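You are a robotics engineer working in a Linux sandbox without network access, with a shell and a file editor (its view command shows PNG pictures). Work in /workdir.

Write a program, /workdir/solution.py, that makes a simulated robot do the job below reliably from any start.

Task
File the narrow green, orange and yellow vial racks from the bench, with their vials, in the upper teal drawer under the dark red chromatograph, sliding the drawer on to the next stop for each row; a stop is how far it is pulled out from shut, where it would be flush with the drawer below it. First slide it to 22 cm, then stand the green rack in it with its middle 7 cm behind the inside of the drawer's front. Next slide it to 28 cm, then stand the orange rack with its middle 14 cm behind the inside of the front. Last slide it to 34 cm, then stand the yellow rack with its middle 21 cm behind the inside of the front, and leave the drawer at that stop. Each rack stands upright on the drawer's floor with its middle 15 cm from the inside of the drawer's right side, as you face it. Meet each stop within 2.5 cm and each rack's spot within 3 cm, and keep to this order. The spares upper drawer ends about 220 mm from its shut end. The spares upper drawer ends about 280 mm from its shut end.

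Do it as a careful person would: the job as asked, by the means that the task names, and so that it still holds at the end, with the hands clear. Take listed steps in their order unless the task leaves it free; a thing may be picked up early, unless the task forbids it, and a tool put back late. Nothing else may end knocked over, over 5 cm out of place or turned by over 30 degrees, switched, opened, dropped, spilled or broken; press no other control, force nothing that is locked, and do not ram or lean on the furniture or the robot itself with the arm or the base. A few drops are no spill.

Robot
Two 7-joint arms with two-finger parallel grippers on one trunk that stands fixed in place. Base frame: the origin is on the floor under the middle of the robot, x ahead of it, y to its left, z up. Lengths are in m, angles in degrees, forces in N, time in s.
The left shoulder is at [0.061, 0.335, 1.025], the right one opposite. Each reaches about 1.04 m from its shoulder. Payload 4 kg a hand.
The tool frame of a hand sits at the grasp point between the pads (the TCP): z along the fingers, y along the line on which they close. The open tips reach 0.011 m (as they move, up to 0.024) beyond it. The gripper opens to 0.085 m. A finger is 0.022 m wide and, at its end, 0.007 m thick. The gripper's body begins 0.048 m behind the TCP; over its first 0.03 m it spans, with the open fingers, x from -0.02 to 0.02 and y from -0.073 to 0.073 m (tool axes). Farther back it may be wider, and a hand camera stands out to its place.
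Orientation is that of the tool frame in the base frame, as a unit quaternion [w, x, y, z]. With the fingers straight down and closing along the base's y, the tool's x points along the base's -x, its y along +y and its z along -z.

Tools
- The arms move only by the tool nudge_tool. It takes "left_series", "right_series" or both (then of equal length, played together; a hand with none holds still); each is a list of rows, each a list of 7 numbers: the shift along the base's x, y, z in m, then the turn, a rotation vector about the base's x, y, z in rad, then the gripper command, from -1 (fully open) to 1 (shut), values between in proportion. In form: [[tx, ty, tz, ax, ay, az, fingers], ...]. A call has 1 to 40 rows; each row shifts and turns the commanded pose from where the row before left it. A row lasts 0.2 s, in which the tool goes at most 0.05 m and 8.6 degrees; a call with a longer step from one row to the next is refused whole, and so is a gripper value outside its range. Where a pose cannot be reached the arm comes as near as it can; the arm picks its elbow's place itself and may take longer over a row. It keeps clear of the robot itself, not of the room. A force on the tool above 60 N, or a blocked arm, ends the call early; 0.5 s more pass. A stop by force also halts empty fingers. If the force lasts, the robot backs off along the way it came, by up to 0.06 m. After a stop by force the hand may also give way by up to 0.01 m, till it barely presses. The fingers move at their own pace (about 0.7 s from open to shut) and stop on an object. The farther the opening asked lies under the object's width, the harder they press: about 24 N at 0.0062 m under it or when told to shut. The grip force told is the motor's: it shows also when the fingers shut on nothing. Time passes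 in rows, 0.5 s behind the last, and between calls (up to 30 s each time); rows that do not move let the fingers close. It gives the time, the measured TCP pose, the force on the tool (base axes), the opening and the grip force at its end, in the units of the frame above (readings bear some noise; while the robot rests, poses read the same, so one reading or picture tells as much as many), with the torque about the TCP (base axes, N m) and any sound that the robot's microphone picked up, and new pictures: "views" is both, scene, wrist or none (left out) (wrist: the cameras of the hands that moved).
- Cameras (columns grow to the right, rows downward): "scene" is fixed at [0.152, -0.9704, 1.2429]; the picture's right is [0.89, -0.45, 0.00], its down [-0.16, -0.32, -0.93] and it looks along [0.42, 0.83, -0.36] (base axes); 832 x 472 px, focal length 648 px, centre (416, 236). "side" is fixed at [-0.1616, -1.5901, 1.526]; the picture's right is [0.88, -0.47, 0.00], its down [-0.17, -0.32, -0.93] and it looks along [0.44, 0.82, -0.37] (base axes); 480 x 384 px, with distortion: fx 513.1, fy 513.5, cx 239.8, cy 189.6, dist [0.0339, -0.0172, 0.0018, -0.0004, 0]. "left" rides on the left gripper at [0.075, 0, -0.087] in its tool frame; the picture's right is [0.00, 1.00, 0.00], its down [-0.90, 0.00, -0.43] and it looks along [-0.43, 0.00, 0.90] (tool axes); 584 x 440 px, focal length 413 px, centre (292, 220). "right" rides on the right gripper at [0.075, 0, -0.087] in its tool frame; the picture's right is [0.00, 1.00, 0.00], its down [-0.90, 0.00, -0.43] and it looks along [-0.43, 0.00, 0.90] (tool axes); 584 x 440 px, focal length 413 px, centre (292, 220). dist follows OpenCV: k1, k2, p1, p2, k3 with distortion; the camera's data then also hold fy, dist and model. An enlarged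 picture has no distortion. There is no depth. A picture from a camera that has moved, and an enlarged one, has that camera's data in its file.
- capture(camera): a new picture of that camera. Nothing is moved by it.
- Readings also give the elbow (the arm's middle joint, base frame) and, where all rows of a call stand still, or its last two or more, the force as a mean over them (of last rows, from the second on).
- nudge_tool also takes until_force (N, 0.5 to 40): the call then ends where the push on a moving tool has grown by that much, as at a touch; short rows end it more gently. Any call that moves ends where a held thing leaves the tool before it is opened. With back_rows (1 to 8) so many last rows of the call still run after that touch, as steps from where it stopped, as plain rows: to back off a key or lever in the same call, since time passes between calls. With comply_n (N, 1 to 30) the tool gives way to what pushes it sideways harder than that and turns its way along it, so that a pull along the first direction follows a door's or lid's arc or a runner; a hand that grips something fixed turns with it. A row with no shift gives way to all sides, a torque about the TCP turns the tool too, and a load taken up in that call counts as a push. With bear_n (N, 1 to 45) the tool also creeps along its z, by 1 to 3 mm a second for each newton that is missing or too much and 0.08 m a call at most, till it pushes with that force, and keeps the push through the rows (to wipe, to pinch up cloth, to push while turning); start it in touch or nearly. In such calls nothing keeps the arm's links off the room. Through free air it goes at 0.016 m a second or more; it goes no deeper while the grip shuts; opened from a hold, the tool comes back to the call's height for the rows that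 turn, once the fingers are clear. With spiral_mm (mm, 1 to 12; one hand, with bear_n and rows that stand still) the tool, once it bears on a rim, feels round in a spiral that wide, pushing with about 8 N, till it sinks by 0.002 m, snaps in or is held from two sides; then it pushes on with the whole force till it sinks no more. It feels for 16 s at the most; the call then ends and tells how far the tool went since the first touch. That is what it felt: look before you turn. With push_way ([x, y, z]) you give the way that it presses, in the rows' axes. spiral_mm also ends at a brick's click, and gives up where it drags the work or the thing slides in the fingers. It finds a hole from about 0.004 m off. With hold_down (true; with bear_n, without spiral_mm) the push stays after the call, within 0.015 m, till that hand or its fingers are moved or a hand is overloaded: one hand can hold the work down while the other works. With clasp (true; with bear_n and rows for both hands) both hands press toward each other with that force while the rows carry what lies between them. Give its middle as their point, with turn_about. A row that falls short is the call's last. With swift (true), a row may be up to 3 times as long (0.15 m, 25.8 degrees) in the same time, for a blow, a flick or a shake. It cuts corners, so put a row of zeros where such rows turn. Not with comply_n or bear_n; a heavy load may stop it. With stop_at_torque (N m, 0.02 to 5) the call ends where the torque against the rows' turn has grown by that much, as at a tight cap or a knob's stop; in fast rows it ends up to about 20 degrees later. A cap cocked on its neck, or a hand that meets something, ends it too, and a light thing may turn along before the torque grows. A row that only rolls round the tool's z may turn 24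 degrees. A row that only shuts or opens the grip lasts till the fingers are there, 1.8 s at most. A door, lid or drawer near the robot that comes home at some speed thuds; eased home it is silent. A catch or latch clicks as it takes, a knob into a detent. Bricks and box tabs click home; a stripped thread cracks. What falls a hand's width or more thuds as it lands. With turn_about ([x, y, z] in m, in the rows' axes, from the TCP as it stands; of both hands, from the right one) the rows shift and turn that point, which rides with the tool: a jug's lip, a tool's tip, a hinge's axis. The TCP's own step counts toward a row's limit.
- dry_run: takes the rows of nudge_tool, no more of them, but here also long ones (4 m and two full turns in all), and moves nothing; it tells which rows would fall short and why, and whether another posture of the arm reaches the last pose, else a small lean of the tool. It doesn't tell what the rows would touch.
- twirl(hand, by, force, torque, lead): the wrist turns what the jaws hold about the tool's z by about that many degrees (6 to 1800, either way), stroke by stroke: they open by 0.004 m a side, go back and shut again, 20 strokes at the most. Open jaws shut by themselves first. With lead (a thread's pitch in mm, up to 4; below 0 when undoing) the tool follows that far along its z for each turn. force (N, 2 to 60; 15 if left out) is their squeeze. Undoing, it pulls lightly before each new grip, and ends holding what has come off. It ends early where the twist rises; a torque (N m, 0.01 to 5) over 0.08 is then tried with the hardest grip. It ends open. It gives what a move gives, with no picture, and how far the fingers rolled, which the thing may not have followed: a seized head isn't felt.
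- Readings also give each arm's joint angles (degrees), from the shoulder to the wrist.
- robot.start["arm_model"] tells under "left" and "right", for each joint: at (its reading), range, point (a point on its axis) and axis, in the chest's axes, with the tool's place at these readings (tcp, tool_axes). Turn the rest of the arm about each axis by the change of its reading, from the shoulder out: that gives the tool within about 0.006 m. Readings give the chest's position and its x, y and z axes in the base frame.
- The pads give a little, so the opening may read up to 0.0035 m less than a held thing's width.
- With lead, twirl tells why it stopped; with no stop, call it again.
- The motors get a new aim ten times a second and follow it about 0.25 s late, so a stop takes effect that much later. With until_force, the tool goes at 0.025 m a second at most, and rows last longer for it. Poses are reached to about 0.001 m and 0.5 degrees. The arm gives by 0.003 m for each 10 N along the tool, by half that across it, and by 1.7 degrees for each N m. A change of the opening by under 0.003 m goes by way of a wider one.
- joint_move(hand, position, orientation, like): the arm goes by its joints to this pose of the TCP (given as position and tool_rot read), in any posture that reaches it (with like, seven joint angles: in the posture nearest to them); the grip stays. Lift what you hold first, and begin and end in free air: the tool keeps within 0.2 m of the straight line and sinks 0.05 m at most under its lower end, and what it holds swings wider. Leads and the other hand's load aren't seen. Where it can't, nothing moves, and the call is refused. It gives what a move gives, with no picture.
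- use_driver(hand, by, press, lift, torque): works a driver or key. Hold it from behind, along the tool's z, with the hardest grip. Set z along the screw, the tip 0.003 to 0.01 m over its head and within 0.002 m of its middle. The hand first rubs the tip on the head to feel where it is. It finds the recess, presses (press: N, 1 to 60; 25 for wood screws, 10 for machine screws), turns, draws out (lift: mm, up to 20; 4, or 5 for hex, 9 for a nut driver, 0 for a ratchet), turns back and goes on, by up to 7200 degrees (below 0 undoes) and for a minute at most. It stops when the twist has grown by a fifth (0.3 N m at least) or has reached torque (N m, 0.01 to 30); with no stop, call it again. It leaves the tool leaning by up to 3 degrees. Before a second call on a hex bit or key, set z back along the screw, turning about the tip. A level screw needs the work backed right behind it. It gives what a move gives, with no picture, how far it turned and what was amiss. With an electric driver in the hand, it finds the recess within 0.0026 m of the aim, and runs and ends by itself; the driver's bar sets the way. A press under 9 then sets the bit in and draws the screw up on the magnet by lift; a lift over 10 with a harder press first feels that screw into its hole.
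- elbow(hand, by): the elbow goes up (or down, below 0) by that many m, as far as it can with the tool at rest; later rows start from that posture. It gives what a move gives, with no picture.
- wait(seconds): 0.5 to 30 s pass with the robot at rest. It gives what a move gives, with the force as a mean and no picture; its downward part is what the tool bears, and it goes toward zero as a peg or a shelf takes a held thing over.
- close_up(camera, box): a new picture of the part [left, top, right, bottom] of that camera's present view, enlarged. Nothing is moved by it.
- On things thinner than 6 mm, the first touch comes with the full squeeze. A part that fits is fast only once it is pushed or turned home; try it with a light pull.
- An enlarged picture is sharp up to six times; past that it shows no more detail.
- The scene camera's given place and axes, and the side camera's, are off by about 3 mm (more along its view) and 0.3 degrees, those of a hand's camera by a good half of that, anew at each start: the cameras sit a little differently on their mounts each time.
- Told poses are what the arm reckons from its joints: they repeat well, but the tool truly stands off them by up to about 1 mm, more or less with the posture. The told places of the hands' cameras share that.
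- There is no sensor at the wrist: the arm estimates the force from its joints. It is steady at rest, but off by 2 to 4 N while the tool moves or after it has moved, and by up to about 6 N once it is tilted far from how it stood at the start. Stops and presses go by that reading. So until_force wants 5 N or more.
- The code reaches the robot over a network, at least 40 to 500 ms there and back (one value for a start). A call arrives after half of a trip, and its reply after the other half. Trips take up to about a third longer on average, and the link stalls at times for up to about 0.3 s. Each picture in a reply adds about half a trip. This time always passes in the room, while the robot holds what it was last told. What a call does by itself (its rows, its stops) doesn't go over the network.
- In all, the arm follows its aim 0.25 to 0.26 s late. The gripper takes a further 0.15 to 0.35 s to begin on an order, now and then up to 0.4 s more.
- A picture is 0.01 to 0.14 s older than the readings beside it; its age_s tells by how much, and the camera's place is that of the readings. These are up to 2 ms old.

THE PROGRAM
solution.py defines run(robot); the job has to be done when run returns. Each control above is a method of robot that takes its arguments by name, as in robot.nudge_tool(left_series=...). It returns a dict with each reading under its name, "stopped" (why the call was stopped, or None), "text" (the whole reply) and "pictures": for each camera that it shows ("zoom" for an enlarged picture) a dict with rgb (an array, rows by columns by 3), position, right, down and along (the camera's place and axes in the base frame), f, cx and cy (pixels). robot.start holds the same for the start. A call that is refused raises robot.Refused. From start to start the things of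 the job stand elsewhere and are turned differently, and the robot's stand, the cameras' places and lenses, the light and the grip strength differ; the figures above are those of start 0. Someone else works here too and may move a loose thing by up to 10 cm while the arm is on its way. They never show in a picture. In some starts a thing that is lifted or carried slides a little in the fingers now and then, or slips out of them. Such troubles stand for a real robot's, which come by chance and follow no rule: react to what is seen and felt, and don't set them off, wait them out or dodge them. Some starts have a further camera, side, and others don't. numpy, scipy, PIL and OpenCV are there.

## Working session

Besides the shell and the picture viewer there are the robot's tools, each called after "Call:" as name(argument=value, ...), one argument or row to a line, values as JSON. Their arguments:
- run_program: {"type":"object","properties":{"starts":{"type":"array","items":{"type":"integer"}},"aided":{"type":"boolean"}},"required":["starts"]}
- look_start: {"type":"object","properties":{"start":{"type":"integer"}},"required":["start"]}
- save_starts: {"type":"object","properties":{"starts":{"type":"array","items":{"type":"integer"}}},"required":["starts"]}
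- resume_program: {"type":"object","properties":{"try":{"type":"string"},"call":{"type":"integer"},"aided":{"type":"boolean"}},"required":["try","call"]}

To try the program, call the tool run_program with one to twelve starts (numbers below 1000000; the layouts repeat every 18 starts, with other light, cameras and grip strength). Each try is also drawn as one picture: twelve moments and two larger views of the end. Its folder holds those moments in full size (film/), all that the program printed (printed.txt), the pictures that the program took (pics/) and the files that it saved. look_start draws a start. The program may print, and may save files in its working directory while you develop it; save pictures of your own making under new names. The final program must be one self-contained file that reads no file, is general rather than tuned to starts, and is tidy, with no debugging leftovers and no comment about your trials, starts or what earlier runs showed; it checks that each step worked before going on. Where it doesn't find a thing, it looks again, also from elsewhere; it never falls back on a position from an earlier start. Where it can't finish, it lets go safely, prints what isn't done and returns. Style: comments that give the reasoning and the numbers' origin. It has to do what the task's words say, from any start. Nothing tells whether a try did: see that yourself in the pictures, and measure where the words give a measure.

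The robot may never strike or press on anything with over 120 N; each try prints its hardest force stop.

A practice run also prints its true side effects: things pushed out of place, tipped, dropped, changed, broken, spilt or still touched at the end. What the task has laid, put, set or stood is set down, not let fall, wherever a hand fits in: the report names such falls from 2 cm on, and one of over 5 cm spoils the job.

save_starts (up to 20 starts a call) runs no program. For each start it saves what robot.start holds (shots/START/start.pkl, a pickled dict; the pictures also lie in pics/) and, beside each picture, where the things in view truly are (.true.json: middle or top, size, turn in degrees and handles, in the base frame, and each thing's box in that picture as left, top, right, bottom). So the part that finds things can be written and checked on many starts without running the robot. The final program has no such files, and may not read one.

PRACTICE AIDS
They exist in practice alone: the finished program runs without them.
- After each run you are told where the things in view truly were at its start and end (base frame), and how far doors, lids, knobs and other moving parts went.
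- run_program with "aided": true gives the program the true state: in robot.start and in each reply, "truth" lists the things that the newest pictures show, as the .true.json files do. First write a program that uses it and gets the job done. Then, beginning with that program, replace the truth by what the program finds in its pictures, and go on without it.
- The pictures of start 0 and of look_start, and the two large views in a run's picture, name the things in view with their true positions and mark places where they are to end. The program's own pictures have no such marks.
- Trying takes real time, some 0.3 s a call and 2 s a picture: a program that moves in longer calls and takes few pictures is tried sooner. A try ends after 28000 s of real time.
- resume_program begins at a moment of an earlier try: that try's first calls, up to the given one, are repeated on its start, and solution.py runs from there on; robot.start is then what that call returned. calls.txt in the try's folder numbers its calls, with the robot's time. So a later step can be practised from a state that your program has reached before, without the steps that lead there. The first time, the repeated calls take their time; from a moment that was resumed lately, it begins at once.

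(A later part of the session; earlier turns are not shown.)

```bash
cd /workdir; cat > show.py <<'E'
import pickle,json,glob,sys
import numpy as np
for s in map(int,sys.argv[1:]):
    d=pickle.load(open(f'shots/{s}/start.pkl','rb'))
    print('==',s,'L',d['left_position'],d['left_tool_rot'],'R',d['right_position'],d['right_tool_rot'],'chest',d['chest position'],list(d['pictures']))
    p=d['pictures']['scene']; print('   scene',p['position'],p['along'],p['f'],p['rgb'].shape, p.get('dist'), 'hand',d['pictures']['left']['f'],d['pictures']['left']['rgb'].shape,d['pictures']['left'].get('dist'))
    T={}
    for f in glob.glob(f'shots/{s}/pics/*.true.json'):
        for t in json.load(open(f))['things']:
            T[(t['name'],tuple(t.get('centre',t.get('top',[]))))]=t
    nv=0
    for k in sorted(T):
        t=dict(T[k]); t.pop('box',0)
        if t['name']=='autosampler vial': nv+=1; continue
        print('   ',t)
    print('   vials',nv)
E
python3 show.py $(seq 0 19)
python3 - <<'E'
from PIL import Image
for g in range(0,20,6):
    W=Image.new('RGB',(2*832,3*480))
    for i,s in enumerate(range(g,min(g+6,20))):
        im=Image.open(f'shots/{s}/pics/000_scene.png'); im.thumbnail((832,480)); W.paste(im,((i%2)*832,(i//2)*480))
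    W.save(f'pics/scene_{g}.png')
E
```

```text
== 0 L [0.5374, 0.0827, 0.9801] [0.0, 0.0, 1.0, 0.0] R [0.516, -0.3885, 0.9983] [0.001, 0.0, 1.0, 0.0] chest [0.0001, -0.0, 1.0249] ['scene', 'right', 'left', 'side']
   scene [ 0.152  -0.9704  1.2429] [ 0.4168  0.8334 -0.3629] 648.4 (472, 832, 3) None hand 412.9 (440, 584, 3) None
    {'name': 'flame chromatograph oven door', 'centre': [0.697, 0.192, 1.106], 'handles': [[0.654, 0.015, 1.018]], 'moves': 'turns', 'axis': [0.0, 0.0, -1.0], 'pivot': [0.681, 0.397, 0.875], 'now': 0.0, 'shut_open': [0.0, 105.0]}
    {'name': 'spares upper drawer', 'centre': [0.76, -0.061, 0.734], 'handles': [[0.542, -0.061, 0.744]], 'moves': 'slides', 'axis': [-1.0, 0.0, 0.0], 'now': 0.08, 'shut_open': [0.0, 0.36]}
    {'name': 'vial rack', 'centre': [0.73, -0.48, 0.885], 'size': [0.11, 0.044, 0.02], 'yaw': -90.0, 'tilt': 0, 'foot_top_z': [0.875, 0.895]}
    {'name': 'vial rack', 'centre': [0.73, -0.34, 0.885], 'size': [0.11, 0.044, 0.02], 'yaw': -90.0, 'tilt': 0, 'foot_top_z': [0.875, 0.895]}
    {'name': 'vial rack', 'centre': [0.732, -0.215, 0.885], 'size': [0.11, 0.044, 0.02], 'yaw': 0.0, 'tilt': 0, 'foot_top_z': [0.875, 0.895]}
   vials 11
== 1 L [0.5411, 0.5227, 0.9935] [0.0, 0.0, 1.0, 0.0] R [0.4597, 0.0113, 0.9289] [0.0, 0.0, 1.0, 0.0] chest [0.0001, 0.0, 1.0248] ['scene', 'right', 'left', 'side']
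   scene [ 0.332  -1.0657  1.2224] [ 0.1634  0.9499 -0.2665] 648.4 (472, 832, 3) None hand 412.9 (440, 584, 3) None
    {'name': 'flame chromatograph flame key', 'centre': [0.727, 0.291, 1.187], 'handles': [[0.724, 0.291, 1.187]], 'moves': 'slides', 'axis': [1.0, 0.0, 0.0], 'now': -0.0, 'shut_open': [0.0, 0.002]}
    {'name': 'flame chromatograph oven door', 'centre': [0.747, 0.543, 1.106], 'handles': [[0.704, 0.365, 1.018]], 'moves': 'turns', 'axis': [0.0, 0.0, -1.0], 'pivot': [0.731, 0.747, 0.875], 'now': 0.0, 'shut_open': [0.0, 105.0]}
    {'name': 'flame chromatograph power switch', 'centre': [0.725, 0.269, 0.944], 'handles': [[0.723, 0.269, 0.954]], 'moves': 'turns', 'axis': [0.0, 1.0, 0.0], 'pivot': [0.73, 0.269, 0.943], 'now': 20.0, 'shut_open': [0.0, 20.0]}
    {'name': 'spares upper drawer', 'centre': [0.81, 0.289, 0.734], 'handles': [[0.592, 0.289, 0.744]], 'moves': 'slides', 'axis': [-1.0, 0.0, 0.0], 'now': 0.08, 'shut_open': [0.0, 0.36]}
    {'name': 'spares upper drawer', 'top': [0.88, 0.289, 0.708], 'size': [0.68, 0.45], 'yaw': -90.0}
    {'name': 'vial rack', 'centre': [0.772, 0.126, 0.885], 'size': [0.11, 0.044, 0.02], 'yaw': 0.0, 'tilt': 0, 'foot_top_z': [0.875, 0.895]}
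    {'name': 'vial rack', 'centre': [0.78, -0.13, 0.885], 'size': [0.11, 0.044, 0.02], 'yaw': -90.0, 'tilt': 0, 'foot_top_z': [0.875, 0.895]}
    {'name': 'vial rack', 'centre': [0.78, 0.01, 0.885], 'size': [0.11, 0.044, 0.02], 'yaw': -90.0, 'tilt': 0, 'foot_top_z': [0.875, 0.895]}
   vials 8
== 2 L [0.3429, 0.3062, 1.1739] [0.0, 0.0, 1.0, 0.0] R [0.4523, -0.0824, 1.0857] [0.0, 0.0, 1.0, 0.0] chest [0.0002, -0.0001, 1.0247] ['scene', 'right', 'left', 'side']
   scene [-0.0112  0.7096  1.6114] [ 0.5506 -0.5148 -0.6571] 629.6 (472, 832, 3) None hand 412.9 (440, 584, 3) None
    {'name': 'flame chromatograph cool key', 'centre': [0.777, 0.297, 1.187], 'handles': [[0.774, 0.297, 1.187]], 'moves': 'slides', 'axis': [1.0, 0.0, 0.0], 'now': -0.0, 'shut_open': [0.0, 0.002]}
    {'name': 'flame chromatograph flame key', 'centre': [0.777, 0.341, 1.187], 'handles': [[0.774, 0.341, 1.187]], 'moves': 'slides', 'axis': [1.0, 0.0, 0.0], 'now': -0.0, 'shut_open': [0.0, 0.002]}
    {'name': 'flame chromatograph start key', 'centre': [0.777, 0.341, 1.217], 'handles': [[0.774, 0.341, 1.217]], 'moves': 'slides', 'axis': [1.0, 0.0, 0.0], 'now': -0.0, 'shut_open': [0.0, 0.002]}
    {'name': 'flame chromatograph stop key', 'centre': [0.777, 0.297, 1.217], 'handles': [[0.774, 0.297, 1.217]], 'moves': 'slides', 'axis': [1.0, 0.0, 0.0], 'now': -0.0, 'shut_open': [0.0, 0.002]}
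    {'name': 'spares upper drawer', 'centre': [0.86, 0.339, 0.734], 'handles': [[0.642, 0.339, 0.744]], 'moves': 'slides', 'axis': [-1.0, 0.0, 0.0], 'now': 0.08, 'shut_open': [0.0, 0.36]}
    {'name': 'vial rack', 'centre': [0.806, 0.226, 0.885], 'size': [0.11, 0.044, 0.02], 'yaw': 0.0, 'tilt': 0, 'foot_top_z': [0.875, 0.895]}
    {'name': 'vial rack', 'centre': [0.83, -0.08, 0.885], 'size': [0.11, 0.044, 0.02], 'yaw': -90.0, 'tilt': 0, 'foot_top_z': [0.875, 0.895]}
    {'name': 'vial rack', 'centre': [0.83, 0.06, 0.885], 'size': [0.11, 0.044, 0.02], 'yaw': -90.0, 'tilt': 0, 'foot_top_z': [0.875, 0.895]}
   vials 7
== 3 L [0.5186, 0.4717, 0.9821] [0.0, 0.0, 1.0, 0.0] R [0.5372, -0.085, 0.8913] [0.001, 0.001, 1.0, 0.0] chest [0.0001, 0.0001, 1.0247] ['scene', 'right', 'left', 'side']
   scene [-0.2187  0.8416  1.74  ] [ 0.6008 -0.4552 -0.6571] 648.4 (472, 832, 3) None hand 412.9 (440, 584, 3) None
    {'name': 'flame chromatograph oven door', 'centre': [0.747, 0.542, 1.106], 'handles': [[0.704, 0.365, 1.018]], 'moves': 'turns', 'axis': [0.0, 0.0, -1.0], 'pivot': [0.731, 0.747, 0.875], 'now': 0.0, 'shut_open': [0.0, 105.0]}
    {'name': 'flame chromatograph power switch', 'centre': [0.725, 0.269, 0.944], 'handles': [[0.723, 0.269, 0.954]], 'moves': 'turns', 'axis': [0.0, 1.0, 0.0], 'pivot': [0.73, 0.269, 0.943], 'now': 20.0, 'shut_open': [0.0, 20.0]}
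    {'name': 'spares upper drawer', 'centre': [0.81, 0.289, 0.734], 'handles': [[0.592, 0.289, 0.744]], 'moves': 'slides', 'axis': [-1.0, 0.0, 0.0], 'now': 0.08, 'shut_open': [0.0, 0.36]}
    {'name': 'spares upper drawer', 'top': [0.88, 0.289, 0.708], 'size': [0.68, 0.45], 'yaw': -90.0}
    {'name': 'vial rack', 'centre': [0.775, 0.162, 0.885], 'size': [0.11, 0.044, 0.02], 'yaw': 0.0, 'tilt': 0, 'foot_top_z': [0.875, 0.895]}
    {'name': 'vial rack', 'centre': [0.78, -0.13, 0.885], 'size': [0.11, 0.044, 0.02], 'yaw': -90.0, 'tilt': 0, 'foot_top_z': [0.875, 0.895]}
    {'name': 'vial rack', 'centre': [0.78, 0.01, 0.885], 'size': [0.11, 0.044, 0.02], 'yaw': -90.0, 'tilt': 0, 'foot_top_z': [0.875, 0.895]}
   vials 9
== 4 L [0.5604, 0.2805, 0.9128] [0.0, 0.0, 1.0, 0.0] R [0.5543, -0.276, 0.9199] [0.0, 0.0, 1.0, 0.0] chest [-0.0001, -0.0, 1.0249] ['scene', 'right', 'left', 'side']
   scene [ 0.0771 -1.1838  1.2235] [ 0.3885  0.885  -0.2565] 648.4 (472, 832, 3) None hand 412.9 (440, 584, 3) None
    {'name': 'flame chromatograph oven door', 'centre': [0.747, 0.343, 1.106], 'handles': [[0.704, 0.165, 1.018]], 'moves': 'turns', 'axis': [0.0, 0.0, -1.0], 'pivot': [0.731, 0.547, 0.875], 'now': 0.0, 'shut_open': [0.0, 105.0]}
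    {'name': 'spares upper drawer', 'centre': [0.81, 0.089, 0.734], 'handles': [[0.592, 0.089, 0.744]], 'moves': 'slides', 'axis': [-1.0, 0.0, 0.0], 'now': 0.08, 'shut_open': [0.0, 0.36]}
    {'name': 'spares upper drawer', 'top': [0.88, 0.089, 0.708], 'size': [0.68, 0.45], 'yaw': -90.0}
    {'name': 'vial rack', 'centre': [0.774, -0.059, 0.885], 'size': [0.11, 0.044, 0.02], 'yaw': 0.0, 'tilt': 0, 'foot_top_z': [0.875, 0.895]}
    {'name': 'vial rack', 'centre': [0.78, -0.33, 0.885], 'size': [0.11, 0.044, 0.02], 'yaw': -90.0, 'tilt': 0, 'foot_top_z': [0.875, 0.895]}
    {'name': 'vial rack', 'centre': [0.78, -0.19, 0.885], 'size': [0.11, 0.044, 0.02], 'yaw': -90.0, 'tilt': 0, 'foot_top_z': [0.875, 0.895]}
   vials 10
== 5 L [0.4591, 0.0263, 0.9264] [0.0, 0.0, 1.0, 0.0] R [0.4939, -0.3578, 0.9877] [0.0, 0.0, 1.0, 0.0] chest [-0.0, 0.0001, 1.0248] ['scene', 'right', 'left', 'side']
   scene [ 0.1369 -0.9936  1.1668] [ 0.4324  0.8527 -0.2931] 648.4 (472, 832, 3) None hand 412.9 (440, 584, 3) None
    {'name': 'flame chromatograph power switch', 'centre': [0.675, -0.081, 0.944], 'handles': [[0.673, -0.081, 0.954]], 'moves': 'turns', 'axis': [0.0, 1.0, 0.0], 'pivot': [0.68, -0.081, 0.943], 'now': 20.0, 'shut_open': [0.0, 20.0]}
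    {'name': 'spares upper drawer', 'centre': [0.76, -0.061, 0.734], 'handles': [[0.542, -0.061, 0.744]], 'moves': 'slides', 'axis': [-1.0, 0.0, 0.0], 'now': 0.08, 'shut_open': [0.0, 0.36]}
    {'name': 'spares upper drawer', 'top': [0.83, -0.061, 0.708], 'size': [0.68, 0.45], 'yaw': -90.0}
    {'name': 'vial rack', 'centre': [0.722, -0.199, 0.885], 'size': [0.11, 0.044, 0.02], 'yaw': 0.0, 'tilt': 0, 'foot_top_z': [0.875, 0.895]}
    {'name': 'vial rack', 'centre': [0.73, -0.48, 0.885], 'size': [0.11, 0.044, 0.02], 'yaw': -90.0, 'tilt': 0, 'foot_top_z': [0.875, 0.895]}
    {'name': 'vial rack', 'centre': [0.73, -0.34, 0.885], 'size': [0.11, 0.044, 0.02], 'yaw': -90.0, 'tilt': 0, 'foot_top_z': [0.875, 0.895]}
   vials 10
== 6 L [0.5379, 0.0816, 0.9704] [0.001, 0.0, 1.0, 0.002] R [0.475, -0.4089, 0.9979] [0.0, 0.0, 1.0, 0.0] chest [0.0001, -0.0001, 1.0248] ['scene', 'right', 'left', 'side']
   scene [ 0.4652 -0.9684  1.4242] [ 0.0387  0.792  -0.6093] 648.4 (472, 832, 3) None hand 412.9 (440, 584, 3) None
    {'name': 'flame chromatograph flame key', 'centre': [0.677, -0.059, 1.187], 'handles': [[0.674, -0.059, 1.187]], 'moves': 'slides', 'axis': [1.0, 0.0, 0.0], 'now': -0.0, 'shut_open': [0.0, 0.002]}
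    {'name': 'flame chromatograph oven door', 'centre': [0.697, 0.192, 1.106], 'handles': [[0.654, 0.015, 1.018]], 'moves': 'turns', 'axis': [0.0, 0.0, -1.0], 'pivot': [0.681, 0.397, 0.875], 'now': 0.0, 'shut_open': [0.0, 105.0]}
    {'name': 'flame chromatograph power switch', 'centre': [0.675, -0.081, 0.944], 'handles': [[0.673, -0.081, 0.954]], 'moves': 'turns', 'axis': [0.0, 1.0, 0.0], 'pivot': [0.68, -0.081, 0.943], 'now': 20.0, 'shut_open': [0.0, 20.0]}
    {'name': 'flame chromatograph start key', 'centre': [0.677, -0.059, 1.217], 'handles': [[0.674, -0.059, 1.217]], 'moves': 'slides', 'axis': [1.0, 0.0, 0.0], 'now': -0.0, 'shut_open': [0.0, 0.002]}
    {'name': 'spares upper drawer', 'centre': [0.76, -0.061, 0.734], 'handles': [[0.542, -0.061, 0.744]], 'moves': 'slides', 'axis': [-1.0, 0.0, 0.0], 'now': 0.08, 'shut_open': [0.0, 0.36]}
    {'name': 'vial rack', 'centre': [0.718, -0.177, 0.885], 'size': [0.11, 0.044, 0.02], 'yaw': 0.0, 'tilt': 0, 'foot_top_z': [0.875, 0.895]}
    {'name': 'vial rack', 'centre': [0.73, -0.48, 0.885], 'size': [0.11, 0.044, 0.02], 'yaw': -90.0, 'tilt': 0, 'foot_top_z': [0.875, 0.895]}
    {'name': 'vial rack', 'centre': [0.73, -0.34, 0.885], 'size': [0.11, 0.044, 0.02], 'yaw': -90.0, 'tilt': 0, 'foot_top_z': [0.875, 0.895]}
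   vials 8
== 7 L [0.3462, 0.1452, 1.1801] [0.0, 0.002, 1.0, 0.0] R [0.3974, -0.2317, 1.1607] [0.001, 0.001, 1.0, 0.0] chest [-0.0, -0.0001, 1.0247] ['scene', 'right', 'left', 'side']
   scene [0.0853 0.7679 1.4625] [ 0.4848 -0.7182 -0.4992] 648.4 (472, 832, 3) None hand 412.9 (440, 584, 3) None
    {'name': 'flame chromatograph cool key', 'centre': [0.727, 0.047, 1.187], 'handles': [[0.724, 0.047, 1.187]], 'moves': 'slides', 'axis': [1.0, 0.0, 0.0], 'now': -0.0, 'shut_open': [0.0, 0.002]}
    {'name': 'flame chromatograph flame key', 'centre': [0.727, 0.091, 1.187], 'handles': [[0.724, 0.091, 1.187]], 'moves': 'slides', 'axis': [1.0, 0.0, 0.0], 'now': -0.0, 'shut_open': [0.0, 0.002]}
    {'name': 'flame chromatograph start key', 'centre': [0.727, 0.091, 1.217], 'handles': [[0.724, 0.091, 1.217]], 'moves': 'slides', 'axis': [1.0, 0.0, 0.0], 'now': -0.0, 'shut_open': [0.0, 0.002]}
    {'name': 'flame chromatograph stop key', 'centre': [0.727, 0.047, 1.217], 'handles': [[0.724, 0.047, 1.217]], 'moves': 'slides', 'axis': [1.0, 0.0, 0.0], 'now': -0.0, 'shut_open': [0.0, 0.002]}
    {'name': 'spares upper drawer', 'centre': [0.81, 0.089, 0.734], 'handles': [[0.592, 0.089, 0.744]], 'moves': 'slides', 'axis': [-1.0, 0.0, 0.0], 'now': 0.08, 'shut_open': [0.0, 0.36]}
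    {'name': 'vial rack', 'centre': [0.748, -0.044, 0.885], 'size': [0.11, 0.044, 0.02], 'yaw': 0.0, 'tilt': 0, 'foot_top_z': [0.875, 0.895]}
    {'name': 'vial rack', 'centre': [0.78, -0.33, 0.885], 'size': [0.11, 0.044, 0.02], 'yaw': -90.0, 'tilt': 0, 'foot_top_z': [0.875, 0.895]}
    {'name': 'vial rack', 'centre': [0.78, -0.19, 0.885], 'size': [0.11, 0.044, 0.02], 'yaw': -90.0, 'tilt': 0, 'foot_top_z': [0.875, 0.895]}
   vials 0
== 8 L [0.3296, 0.5518, 1.0786] [0.0, 0.001, 1.0, -0.001] R [0.4264, -0.1718, 1.0988] [0.0, 0.0, 1.0, 0.0] chest [0.0001, -0.0, 1.0247] ['scene', 'right', 'left', 'side']
   scene [ 0.4358 -0.7216  1.6156] [ 0.2093  0.6984 -0.6844] 648.4 (472, 832, 3) None hand 412.9 (440, 584, 3) None
    {'name': 'spares upper drawer', 'centre': [0.91, 0.089, 0.734], 'handles': [[0.692, 0.089, 0.744]], 'moves': 'slides', 'axis': [-1.0, 0.0, 0.0], 'now': 0.08, 'shut_open': [0.0, 0.36]}
    {'name': 'spares upper drawer', 'top': [0.98, 0.089, 0.708], 'size': [0.68, 0.45], 'yaw': -90.0}
    {'name': 'vial rack', 'centre': [0.872, -0.043, 0.885], 'size': [0.11, 0.044, 0.02], 'yaw': 0.0, 'tilt': 0, 'foot_top_z': [0.875, 0.895]}
    {'name': 'vial rack', 'centre': [0.88, -0.33, 0.885], 'size': [0.11, 0.044, 0.02], 'yaw': -90.0, 'tilt': 0, 'foot_top_z': [0.875, 0.895]}
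    {'name': 'vial rack', 'centre': [0.88, -0.19, 0.885], 'size': [0.11, 0.044, 0.02], 'yaw': -90.0, 'tilt': 0, 'foot_top_z': [0.875, 0.895]}
   vials 0
== 9 L [0.4579, -0.0419, 1.1757] [0.0, 0.0, 1.0, 0.0] R [0.4513, -0.541, 1.1014] [0.0, 0.0, 1.0, 0.0] chest [0.0002, 0.0001, 1.0249] ['scene', 'right', 'left', 'side']
   scene [-0.5196 -0.5794  1.7716] [ 0.7287  0.2715 -0.6287] 648.4 (472, 832, 3) None hand 412.9 (440, 584, 3) None
    {'name': 'flame chromatograph cool key', 'centre': [0.627, -0.153, 1.187], 'handles': [[0.624, -0.153, 1.187]], 'moves': 'slides', 'axis': [1.0, 0.0, 0.0], 'now': -0.0, 'shut_open': [0.0, 0.002]}
    {'name': 'flame chromatograph flame key', 'centre': [0.627, -0.109, 1.187], 'handles': [[0.624, -0.109, 1.187]], 'moves': 'slides', 'axis': [1.0, 0.0, 0.0], 'now': -0.0, 'shut_open': [0.0, 0.002]}
    {'name': 'flame chromatograph oven door', 'centre': [0.647, 0.142, 1.106], 'handles': [[0.604, -0.035, 1.018]], 'moves': 'turns', 'axis': [0.0, 0.0, -1.0], 'pivot': [0.631, 0.347, 0.875], 'now': 0.0, 'shut_open': [0.0, 105.0]}
    {'name': 'flame chromatograph power switch', 'centre': [0.625, -0.131, 0.944], 'handles': [[0.623, -0.131, 0.954]], 'moves': 'turns', 'axis': [0.0, 1.0, 0.0], 'pivot': [0.63, -0.131, 0.943], 'now': 20.0, 'shut_open': [0.0, 20.0]}
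    {'name': 'flame chromatograph start key', 'centre': [0.627, -0.109, 1.217], 'handles': [[0.624, -0.109, 1.217]], 'moves': 'slides', 'axis': [1.0, 0.0, 0.0], 'now': -0.0, 'shut_open': [0.0, 0.002]}
    {'name': 'flame chromatograph stop key', 'centre': [0.627, -0.153, 1.217], 'handles': [[0.624, -0.153, 1.217]], 'moves': 'slides', 'axis': [1.0, 0.0, 0.0], 'now': -0.0, 'shut_open': [0.0, 0.002]}
    {'name': 'spares upper drawer', 'centre': [0.71, -0.111, 0.734], 'handles': [[0.492, -0.111, 0.744]], 'moves': 'slides', 'axis': [-1.0, 0.0, 0.0], 'now': 0.08, 'shut_open': [0.0, 0.36]}
    {'name': 'vial rack', 'centre': [0.68, -0.53, 0.885], 'size': [0.11, 0.044, 0.02], 'yaw': -90.0, 'tilt': 0, 'foot_top_z': [0.875, 0.895]}
    {'name': 'vial rack', 'centre': [0.68, -0.39, 0.885], 'size': [0.11, 0.044, 0.02], 'yaw': -90.0, 'tilt': 0, 'foot_top_z': [0.875, 0.895]}
    {'name': 'vial rack', 'centre': [0.684, -0.279, 0.885], 'size': [0.11, 0.044, 0.02], 'yaw': 0.0, 'tilt': 0, 'foot_top_z': [0.875, 0.895]}
< truncated lines 101-113 >
...vials 7
== 11 L [0.3901, 0.5071, 1.1615] [0.0, 0.001, 1.0, 0.0] R [0.3763, 0.0047, 1.1246] [0.001, 0.0, 1.0, 0.0] chest [0.0001, 0.0001, 1.0247] ['scene', 'right', 'left', 'side']
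   scene [-0.1247  0.872   1.6065] [ 0.5197 -0.5235 -0.6752] 648.4 (472, 832, 3) None hand 412.9 (440, 584, 3) None
    {'name': 'flame chromatograph cool key', 'centre': [0.627, 0.447, 1.187], 'handles': [[0.624, 0.447, 1.187]], 'moves': 'slides', 'axis': [1.0, 0.0, 0.0], 'now': -0.0, 'shut_open': [0.0, 0.002]}
    {'name': 'flame chromatograph flame key', 'centre': [0.627, 0.491, 1.187], 'handles': [[0.624, 0.491, 1.187]], 'moves': 'slides', 'axis': [1.0, 0.0, 0.0], 'now': -0.0, 'shut_open': [0.0, 0.002]}
    {'name': 'flame chromatograph oven door', 'centre': [0.647, 0.742, 1.106], 'handles': [[0.604, 0.565, 1.018]], 'moves': 'turns', 'axis': [0.0, 0.0, -1.0], 'pivot': [0.631, 0.947, 0.875], 'now': 0.0, 'shut_open': [0.0, 105.0]}
    {'name': 'flame chromatograph power switch', 'centre': [0.625, 0.469, 0.944], 'handles': [[0.623, 0.469, 0.954]], 'moves': 'turns', 'axis': [0.0, 1.0, 0.0], 'pivot': [0.63, 0.469, 0.943], 'now': 20.0, 'shut_open': [0.0, 20.0]}
    {'name': 'flame chromatograph start key', 'centre': [0.627, 0.491, 1.217], 'handles': [[0.624, 0.491, 1.217]], 'moves': 'slides', 'axis': [1.0, 0.0, 0.0], 'now': -0.0, 'shut_open': [0.0, 0.002]}
    {'name': 'flame chromatograph stop key', 'centre': [0.627, 0.447, 1.217], 'handles': [[0.624, 0.447, 1.217]], 'moves': 'slides', 'axis': [1.0, 0.0, 0.0], 'now': -0.0, 'shut_open': [0.0, 0.002]}
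    {'name': 'spares upper drawer', 'centre': [0.71, 0.489, 0.734], 'handles': [[0.492, 0.489, 0.744]], 'moves': 'slides', 'axis': [-1.0, 0.0, 0.0], 'now': 0.08, 'shut_open': [0.0, 0.36]}
    {'name': 'vial rack', 'centre': [0.669, 0.313, 0.885], 'size': [0.11, 0.044, 0.02], 'yaw': 0.0, 'tilt': 0, 'foot_top_z': [0.875, 0.895]}
    {'name': 'vial rack', 'centre': [0.68, 0.07, 0.885], 'size': [0.11, 0.044, 0.02], 'yaw': -90.0, 'tilt': 0, 'foot_top_z': [0.875, 0.895]}
    {'name': 'vial rack', 'centre': [0.68, 0.21, 0.885], 'size': [0.11, 0.044, 0.02], 'yaw': -90.0, 'tilt': 0, 'foot_top_z': [0.875, 0.895]}
   vials 6
== 12 L [0.4912, 0.5274, 0.9982] [0.001, 0.0, 1.0, 0.001] R [0.5361, -0.0882, 0.9554] [0.0, 0.0, 1.0, 0.0] chest [0.0001, -0.0001, 1.0248] ['scene', 'right', 'left', 'side']
   scene [-0.0909  0.6641  1.4326] [ 0.7036 -0.4018 -0.5861] 648.4 (472, 832, 3) None hand 412.9 (440, 584, 3) None
    {'name': 'flame chromatograph oven door', 'centre': [0.747, 0.542, 1.106], 'handles': [[0.704, 0.365, 1.018]], 'moves': 'turns', 'axis': [0.0, 0.0, -1.0], 'pivot': [0.731, 0.747, 0.875], 'now': 0.0, 'shut_open': [0.0, 105.0]}
    {'name': 'flame chromatograph power switch', 'centre': [0.725, 0.269, 0.944], 'handles': [[0.723, 0.269, 0.954]], 'moves': 'turns', 'axis': [0.0, 1.0, 0.0], 'pivot': [0.73, 0.269, 0.943], 'now': 20.0, 'shut_open': [0.0, 20.0]}
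    {'name': 'spares upper drawer', 'centre': [0.81, 0.289, 0.734], 'handles': [[0.592, 0.289, 0.744]], 'moves': 'slides', 'axis': [-1.0, 0.0, 0.0], 'now': 0.08, 'shut_open': [0.0, 0.36]}
    {'name': 'spares upper drawer', 'top': [0.88, 0.289, 0.708], 'size': [0.68, 0.45], 'yaw': -90.0}
    {'name': 'vial rack', 'centre': [0.778, 0.12, 0.885], 'size': [0.11, 0.044, 0.02], 'yaw': 0.0, 'tilt': 0, 'foot_top_z': [0.875, 0.895]}
    {'name': 'vial rack', 'centre': [0.78, -0.13, 0.885], 'size': [0.11, 0.044, 0.02], 'yaw': -90.0, 'tilt': 0, 'foot_top_z': [0.875, 0.895]}
    {'name': 'vial rack', 'centre': [0.78, 0.01, 0.885], 'size': [0.11, 0.044, 0.02], 'yaw': -90.0, 'tilt': 0, 'foot_top_z': [0.875, 0.895]}
   vials 9
== 13 L [0.5359, 0.0937, 0.9326] [0.001, 0.0, 1.0, 0.0] R [0.5669, -0.4306, 0.96] [0.0, 0.0, 1.0, 0.0] chest [-0.0001, 0.0, 1.0248] ['scene', 'right', 'left', 'side']
   scene [ 0.0346 -1.3326  1.2172] [ 0.3854  0.8875 -0.2527] 648.4 (472, 832, 3) None hand 412.9 (440, 584, 3) None
    {'name': 'flame chromatograph oven door', 'centre': [0.697, 0.192, 1.106], 'handles': [[0.654, 0.015, 1.018]], 'moves': 'turns', 'axis': [0.0, 0.0, -1.0], 'pivot': [0.681, 0.397, 0.875], 'now': 0.0, 'shut_open': [0.0, 105.0]}
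    {'name': 'flame chromatograph power switch', 'centre': [0.675, -0.081, 0.944], 'handles': [[0.673, -0.081, 0.954]], 'moves': 'turns', 'axis': [0.0, 1.0, 0.0], 'pivot': [0.68, -0.081, 0.943], 'now': 20.0, 'shut_open': [0.0, 20.0]}
    {'name': 'spares upper drawer', 'centre': [0.76, -0.061, 0.734], 'handles': [[0.542, -0.061, 0.744]], 'moves': 'slides', 'axis': [-1.0, 0.0, 0.0], 'now': 0.08, 'shut_open': [0.0, 0.36]}
    {'name': 'spares upper drawer', 'top': [0.83, -0.061, 0.708], 'size': [0.68, 0.45], 'yaw': -90.0}
    {'name': 'vial rack', 'centre': [0.7, -0.202, 0.885], 'size': [0.11, 0.044, 0.02], 'yaw': 0.0, 'tilt': 0, 'foot_top_z': [0.875, 0.895]}
    {'name': 'vial rack', 'centre': [0.73, -0.48, 0.885], 'size': [0.11, 0.044, 0.02], 'yaw': -90.0, 'tilt': 0, 'foot_top_z': [0.875, 0.895]}
    {'name': 'vial rack', 'centre': [0.73, -0.34, 0.885], 'size': [0.11, 0.044, 0.02], 'yaw': -90.0, 'tilt': 0, 'foot_top_z': [0.875, 0.895]}
   vials 9
== 14 L [0.4901, 0.2347, 0.9837] [0.0, 0.0, 1.0, 0.0] R [0.5073, -0.1969, 0.9842] [0.0, 0.001, 1.0, 0.0] chest [-0.0002, 0.0001, 1.0247] ['scene', 'right', 'left', 'side']
   scene [ 0.2249 -1.2388  1.2292] [ 0.2495  0.9317 -0.264 ] 648.4 (472, 832, 3) None hand 412.9 (440, 584, 3) None
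    {'name': 'flame chromatograph oven door', 'centre': [0.747, 0.343, 1.106], 'handles': [[0.704, 0.165, 1.018]], 'moves': 'turns', 'axis': [0.0, 0.0, -1.0], 'pivot': [0.731, 0.547, 0.875], 'now': 0.0, 'shut_open': [0.0, 105.0]}
    {'name': 'flame chromatograph power switch', 'centre': [0.725, 0.069, 0.944], 'handles': [[0.723, 0.069, 0.954]], 'moves': 'turns', 'axis': [0.0, 1.0, 0.0], 'pivot': [0.73, 0.069, 0.943], 'now': 20.0, 'shut_open': [0.0, 20.0]}
    {'name': 'spares upper drawer', 'centre': [0.81, 0.089, 0.734], 'handles': [[0.592, 0.089, 0.744]], 'moves': 'slides', 'axis': [-1.0, 0.0, 0.0], 'now': 0.08, 'shut_open': [0.0, 0.36]}
    {'name': 'spares upper drawer', 'top': [0.88, 0.089, 0.708], 'size': [0.68, 0.45], 'yaw': -90.0}
    {'name': 'vial rack', 'centre': [0.78, -0.33, 0.885], 'size': [0.11, 0.044, 0.02], 'yaw': -90.0, 'tilt': 0, 'foot_top_z': [0.875, 0.895]}
    {'name': 'vial rack', 'centre': [0.78, -0.19, 0.885], 'size': [0.11, 0.044, 0.02], 'yaw': -90.0, 'tilt': 0, 'foot_top_z': [0.875, 0.895]}
    {'name': 'vial rack', 'centre': [0.781, -0.033, 0.885], 'size': [0.11, 0.044, 0.02], 'yaw': 0.0, 'tilt': 0, 'foot_top_z': [0.875, 0.895]}
   vials 9
== 15 L [0.3895, 0.2447, 1.163] [0.0, 0.0, 1.0, 0.0] R [0.3477, -0.143, 1.1803] [0.0, 0.0, 1.0, 0.0] chest [-0.0002, -0.0001, 1.0247] ['scene', 'right', 'left', 'side']
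   scene [0.1669 0.8608 1.4539] [ 0.3992 -0.7766 -0.4873] 648.4 (472, 832, 3) None hand 412.9 (440, 584, 3) None
    {'name': 'flame chromatograph cool key', 'centre': [0.827, 0.147, 1.187], 'handles': [[0.824, 0.147, 1.187]], 'moves': 'slides', 'axis': [1.0, 0.0, 0.0], 'now': -0.0, 'shut_open': [0.0, 0.002]}
    {'name': 'flame chromatograph flame key', 'centre': [0.827, 0.191, 1.187], 'handles': [[0.824, 0.191, 1.187]], 'moves': 'slides', 'axis': [1.0, 0.0, 0.0], 'now': -0.0, 'shut_open': [0.0, 0.002]}
    {'name': 'flame chromatograph start key', 'centre': [0.827, 0.191, 1.217], 'handles': [[0.824, 0.191, 1.217]], 'moves': 'slides', 'axis': [1.0, 0.0, 0.0], 'now': -0.0, 'shut_open': [0.0, 0.002]}
    {'name': 'spares upper drawer', 'centre': [0.91, 0.189, 0.734], 'handles': [[0.692, 0.189, 0.744]], 'moves': 'slides', 'axis': [-1.0, 0.0, 0.0], 'now': 0.08, 'shut_open': [0.0, 0.36]}
    {'name': 'vial rack', 'centre': [0.873, 0.047, 0.885], 'size': [0.11, 0.044, 0.02], 'yaw': 0.0, 'tilt': 0, 'foot_top_z': [0.875, 0.895]}
    {'name': 'vial rack', 'centre': [0.88, -0.23, 0.885], 'size': [0.11, 0.044, 0.02], 'yaw': -90.0, 'tilt': 0, 'foot_top_z': [0.875, 0.895]}
    {'name': 'vial rack', 'centre': [0.88, -0.09, 0.885], 'size': [0.11, 0.044, 0.02], 'yaw': -90.0, 'tilt': 0, 'foot_top_z': [0.875, 0.895]}
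   vials 0
== 16 L [0.4582, 0.0286, 0.9215] [0.0, 0.001, 1.0, 0.0] R [0.5486, -0.5149, 0.925] [0.0, 0.0, 1.0, 0.0] chest [0.0001, -0.0001, 1.0247] ['scene', 'right', 'left', 'side']
   scene [ 0.3717 -1.1007  1.0833] [ 0.1649  0.9634 -0.2113] 648.4 (472, 832, 3) None hand 412.9 (440, 584, 3) None
    {'name': 'documents upper drawer key', 'centre': [0.644, -0.845, 0.806], 'handles': [[0.602, -0.837, 0.806]], 'moves': 'turns', 'axis': [-1.0, 0.0, 0.0], 'pivot': [0.628, -0.837, 0.806], 'now': -0.0, 'shut_open': [0.0, 90.0]}
    {'name': 'flame chromatograph oven door', 'centre': [0.697, 0.193, 1.106], 'handles': [[0.654, 0.015, 1.018]], 'moves': 'turns', 'axis': [0.0, 0.0, -1.0], 'pivot': [0.681, 0.397, 0.875], 'now': 0.0, 'shut_open': [0.0, 105.0]}
    {'name': 'spares upper drawer', 'centre': [0.76, -0.061, 0.734], 'handles': [[0.542, -0.061, 0.744]], 'moves': 'slides', 'axis': [-1.0, 0.0, 0.0], 'now': 0.08, 'shut_open': [0.0, 0.36]}
    {'name': 'vial rack', 'centre': [0.726, -0.176, 0.885], 'size': [0.11, 0.044, 0.02], 'yaw': 0.0, 'tilt': 0, 'foot_top_z': [0.875, 0.895]}
    {'name': 'vial rack', 'centre': [0.73, -0.48, 0.885], 'size': [0.11, 0.044, 0.02], 'yaw': -90.0, 'tilt': 0, 'foot_top_z': [0.875, 0.895]}
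    {'name': 'vial rack', 'centre': [0.73, -0.34, 0.885], 'size': [0.11, 0.044, 0.02], 'yaw': -90.0, 'tilt': 0, 'foot_top_z': [0.875, 0.895]}
   vials 10
== 17 L [0.542, 0.0341, 1.0824] [-0.001, 0.0, 1.0, 0.001] R [0.3651, -0.279, 1.1503] [0.0, -0.001, 1.0, 0.0] chest [0.0001, -0.0001, 1.0249] ['scene', 'right', 'left', 'side']
   scene [0.5733 0.7616 1.4507] [-0.0506 -0.8609 -0.5062] 640.0 (472, 832, 3) None hand 412.9 (440, 584, 3) None
    {'name': 'flame chromatograph cool key', 'centre': [0.759, -0.198, 1.187], 'handles': [[0.757, -0.196, 1.187]], 'moves': 'slides', 'axis': [0.71, -0.71, 0.0], 'now': -0.0, 'shut_open': [0.0, 0.002]}
    {'name': 'flame chromatograph flame key', 'centre': [0.79, -0.167, 1.187], 'handles': [[0.788, -0.165, 1.187]], 'moves': 'slides', 'axis': [0.71, -0.71, 0.0], 'now': -0.0, 'shut_open': [0.0, 0.002]}
    {'name': 'flame chromatograph power switch', 'centre': [0.774, -0.181, 0.944], 'handles': [[0.772, -0.179, 0.954]], 'moves': 'turns', 'axis': [0.71, 0.71, 0.0], 'pivot': [0.777, -0.184, 0.943], 'now': 20.0, 'shut_open': [0.0, 20.0]}
    {'name': 'flame chromatograph start key', 'centre': [0.79, -0.167, 1.217], 'handles': [[0.788, -0.165, 1.217]], 'moves': 'slides', 'axis': [0.71, -0.71, 0.0], 'now': -0.0, 'shut_open': [0.0, 0.002]}
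    {'name': 'flame chromatograph stop key', 'centre': [0.759, -0.198, 1.217], 'handles': [[0.757, -0.196, 1.217]], 'moves': 'slides', 'axis': [0.71, -0.71, 0.0], 'now': -0.0, 'shut_open': [0.0, 0.002]}
    {'name': 'spares upper drawer', 'centre': [0.848, -0.227, 0.734], 'handles': [[0.694, -0.073, 0.744]], 'moves': 'slides', 'axis': [-0.71, 0.71, 0.0], 'now': 0.08, 'shut_open': [0.0, 0.36]}
    {'name': 'spares upper drawer', 'top': [0.897, -0.276, 0.708], 'size': [0.68, 0.45], 'yaw': -135.0}
    {'name': 'vial rack', 'centre': [0.53, -0.502, 0.885], 'size': [0.11, 0.044, 0.02], 'yaw': -135.0, 'tilt': 0, 'foot_top_z': [0.875, 0.895]}
    {'name': 'vial rack', 'centre': [0.629, -0.403, 0.885], 'size': [0.11, 0.044, 0.02], 'yaw': -135.0, 'tilt': 0, 'foot_top_z': [0.875, 0.895]}
    {'name': 'vial rack', 'centre': [0.719, -0.292, 0.885], 'size': [0.11, 0.044, 0.02], 'yaw': -45.0, 'tilt': 0, 'foot_top_z': [0.875, 0.895]}
   vials 6
== 18 L [0.5849, 0.0859, 0.9572] [0.0, 0.0, 1.0, 0.0] R [0.4665, -0.3588, 0.932] [0.0, 0.001, 1.0, 0.0] chest [0.0003, -0.0001, 1.025] ['scene', 'right', 'left', 'side']
   scene [ 0.0837 -0.929   1.2474] [ 0.5398  0.7503 -0.3816] 648.4 (472, 832, 3) None hand 412.9 (440, 584, 3) None
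    {'name': 'flame chromatograph flame key', 'centre': [0.677, -0.059, 1.187], 'handles': [[0.674, -0.059, 1.187]], 'moves': 'slides', 'axis': [1.0, 0.0, 0.0], 'now': -0.0, 'shut_open': [0.0, 0.002]}
    {'name': 'flame chromatograph oven door', 'centre': [0.697, 0.192, 1.106], 'handles': [[0.654, 0.015, 1.018]], 'moves': 'turns', 'axis': [0.0, 0.0, -1.0], 'pivot': [0.681, 0.397, 0.875], 'now': 0.0, 'shut_open': [0.0, 105.0]}
    {'name': 'flame chromatograph power switch', 'centre': [0.675, -0.081, 0.944], 'handles': [[0.673, -0.081, 0.954]], 'moves': 'turns', 'axis': [0.0, 1.0, 0.0], 'pivot': [0.68, -0.081, 0.943], 'now': 20.0, 'shut_open': [0.0, 20.0]}
    {'name': 'spares upper drawer', 'centre': [0.76, -0.061, 0.734], 'handles': [[0.542, -0.061, 0.744]], 'moves': 'slides', 'axis': [-1.0, 0.0, 0.0], 'now': 0.08, 'shut_open': [0.0, 0.36]}
    {'name': 'spares upper drawer', 'top': [0.83, -0.061, 0.708], 'size': [0.68, 0.45], 'yaw': -90.0}
    {'name': 'vial rack', 'centre': [0.73, -0.48, 0.885], 'size': [0.11, 0.044, 0.02], 'yaw': -90.0, 'tilt': 0, 'foot_top_z': [0.875, 0.895]}
    {'name': 'vial rack', 'centre': [0.73, -0.34, 0.885], 'size': [0.11, 0.044, 0.02], 'yaw': -90.0, 'tilt': 0, 'foot_top_z': [0.875, 0.895]}
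    {'name': 'vial rack', 'centre': [0.732, -0.215, 0.885], 'size': [0.11, 0.044, 0.02], 'yaw': 0.0, 'tilt': 0, 'foot_top_z': [0.875, 0.895]}
   vials 8
== 19 L [0.4835, 0.3854, 0.9957] [0.0, 0.0, 1.0, -0.001] R [0.4583, -0.0369, 0.9651] [0.0, 0.0, 1.0, 0.0] chest [0.0, -0.0001, 1.0247] ['scene', 'right', 'left', 'side']
   scene [-0.9509  1.3113  2.0734] [ 0.6886 -0.483  -0.5409] 648.4 (472, 832, 3) None hand 412.9 (440, 584, 3) None
    {'name': 'flame chromatograph flame key', 'centre': [0.727, 0.291, 1.187], 'handles': [[0.724, 0.291, 1.187]], 'moves': 'slides', 'axis': [1.0, 0.0, 0.0], 'now': -0.0, 'shut_open': [0.0, 0.002]}
    {'name': 'flame chromatograph oven door', 'centre': [0.747, 0.542, 1.106], 'handles': [[0.704, 0.365, 1.018]], 'moves': 'turns', 'axis': [0.0, 0.0, -1.0], 'pivot': [0.731, 0.747, 0.875], 'now': 0.0, 'shut_open': [0.0, 105.0]}
    {'name': 'flame chromatograph start key', 'centre': [0.727, 0.291, 1.217], 'handles': [[0.724, 0.291, 1.217]], 'moves': 'slides', 'axis': [1.0, 0.0, 0.0], 'now': -0.0, 'shut_open': [0.0, 0.002]}
    {'name': 'spares upper drawer', 'centre': [0.81, 0.289, 0.734], 'handles': [[0.592, 0.289, 0.744]], 'moves': 'slides', 'axis': [-1.0, 0.0, 0.0], 'now': 0.08, 'shut_open': [0.0, 0.36]}
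    {'name': 'spares upper drawer', 'top': [0.88, 0.289, 0.708], 'size': [0.68, 0.45], 'yaw': -90.0}
    {'name': 'vial rack', 'centre': [0.772, 0.126, 0.885], 'size': [0.11, 0.044, 0.02], 'yaw': 0.0, 'tilt': 0, 'foot_top_z': [0.875, 0.895]}
    {'name': 'vial rack', 'centre': [0.78, -0.13, 0.885], 'size': [0.11, 0.044, 0.02], 'yaw': -90.0, 'tilt': 0, 'foot_top_z': [0.875, 0.895]}
    {'name': 'vial rack', 'centre': [0.78, 0.01, 0.885], 'size': [0.11, 0.044, 0.02], 'yaw': -90.0, 'tilt': 0, 'foot_top_z': [0.875, 0.895]}
   vials 8
```

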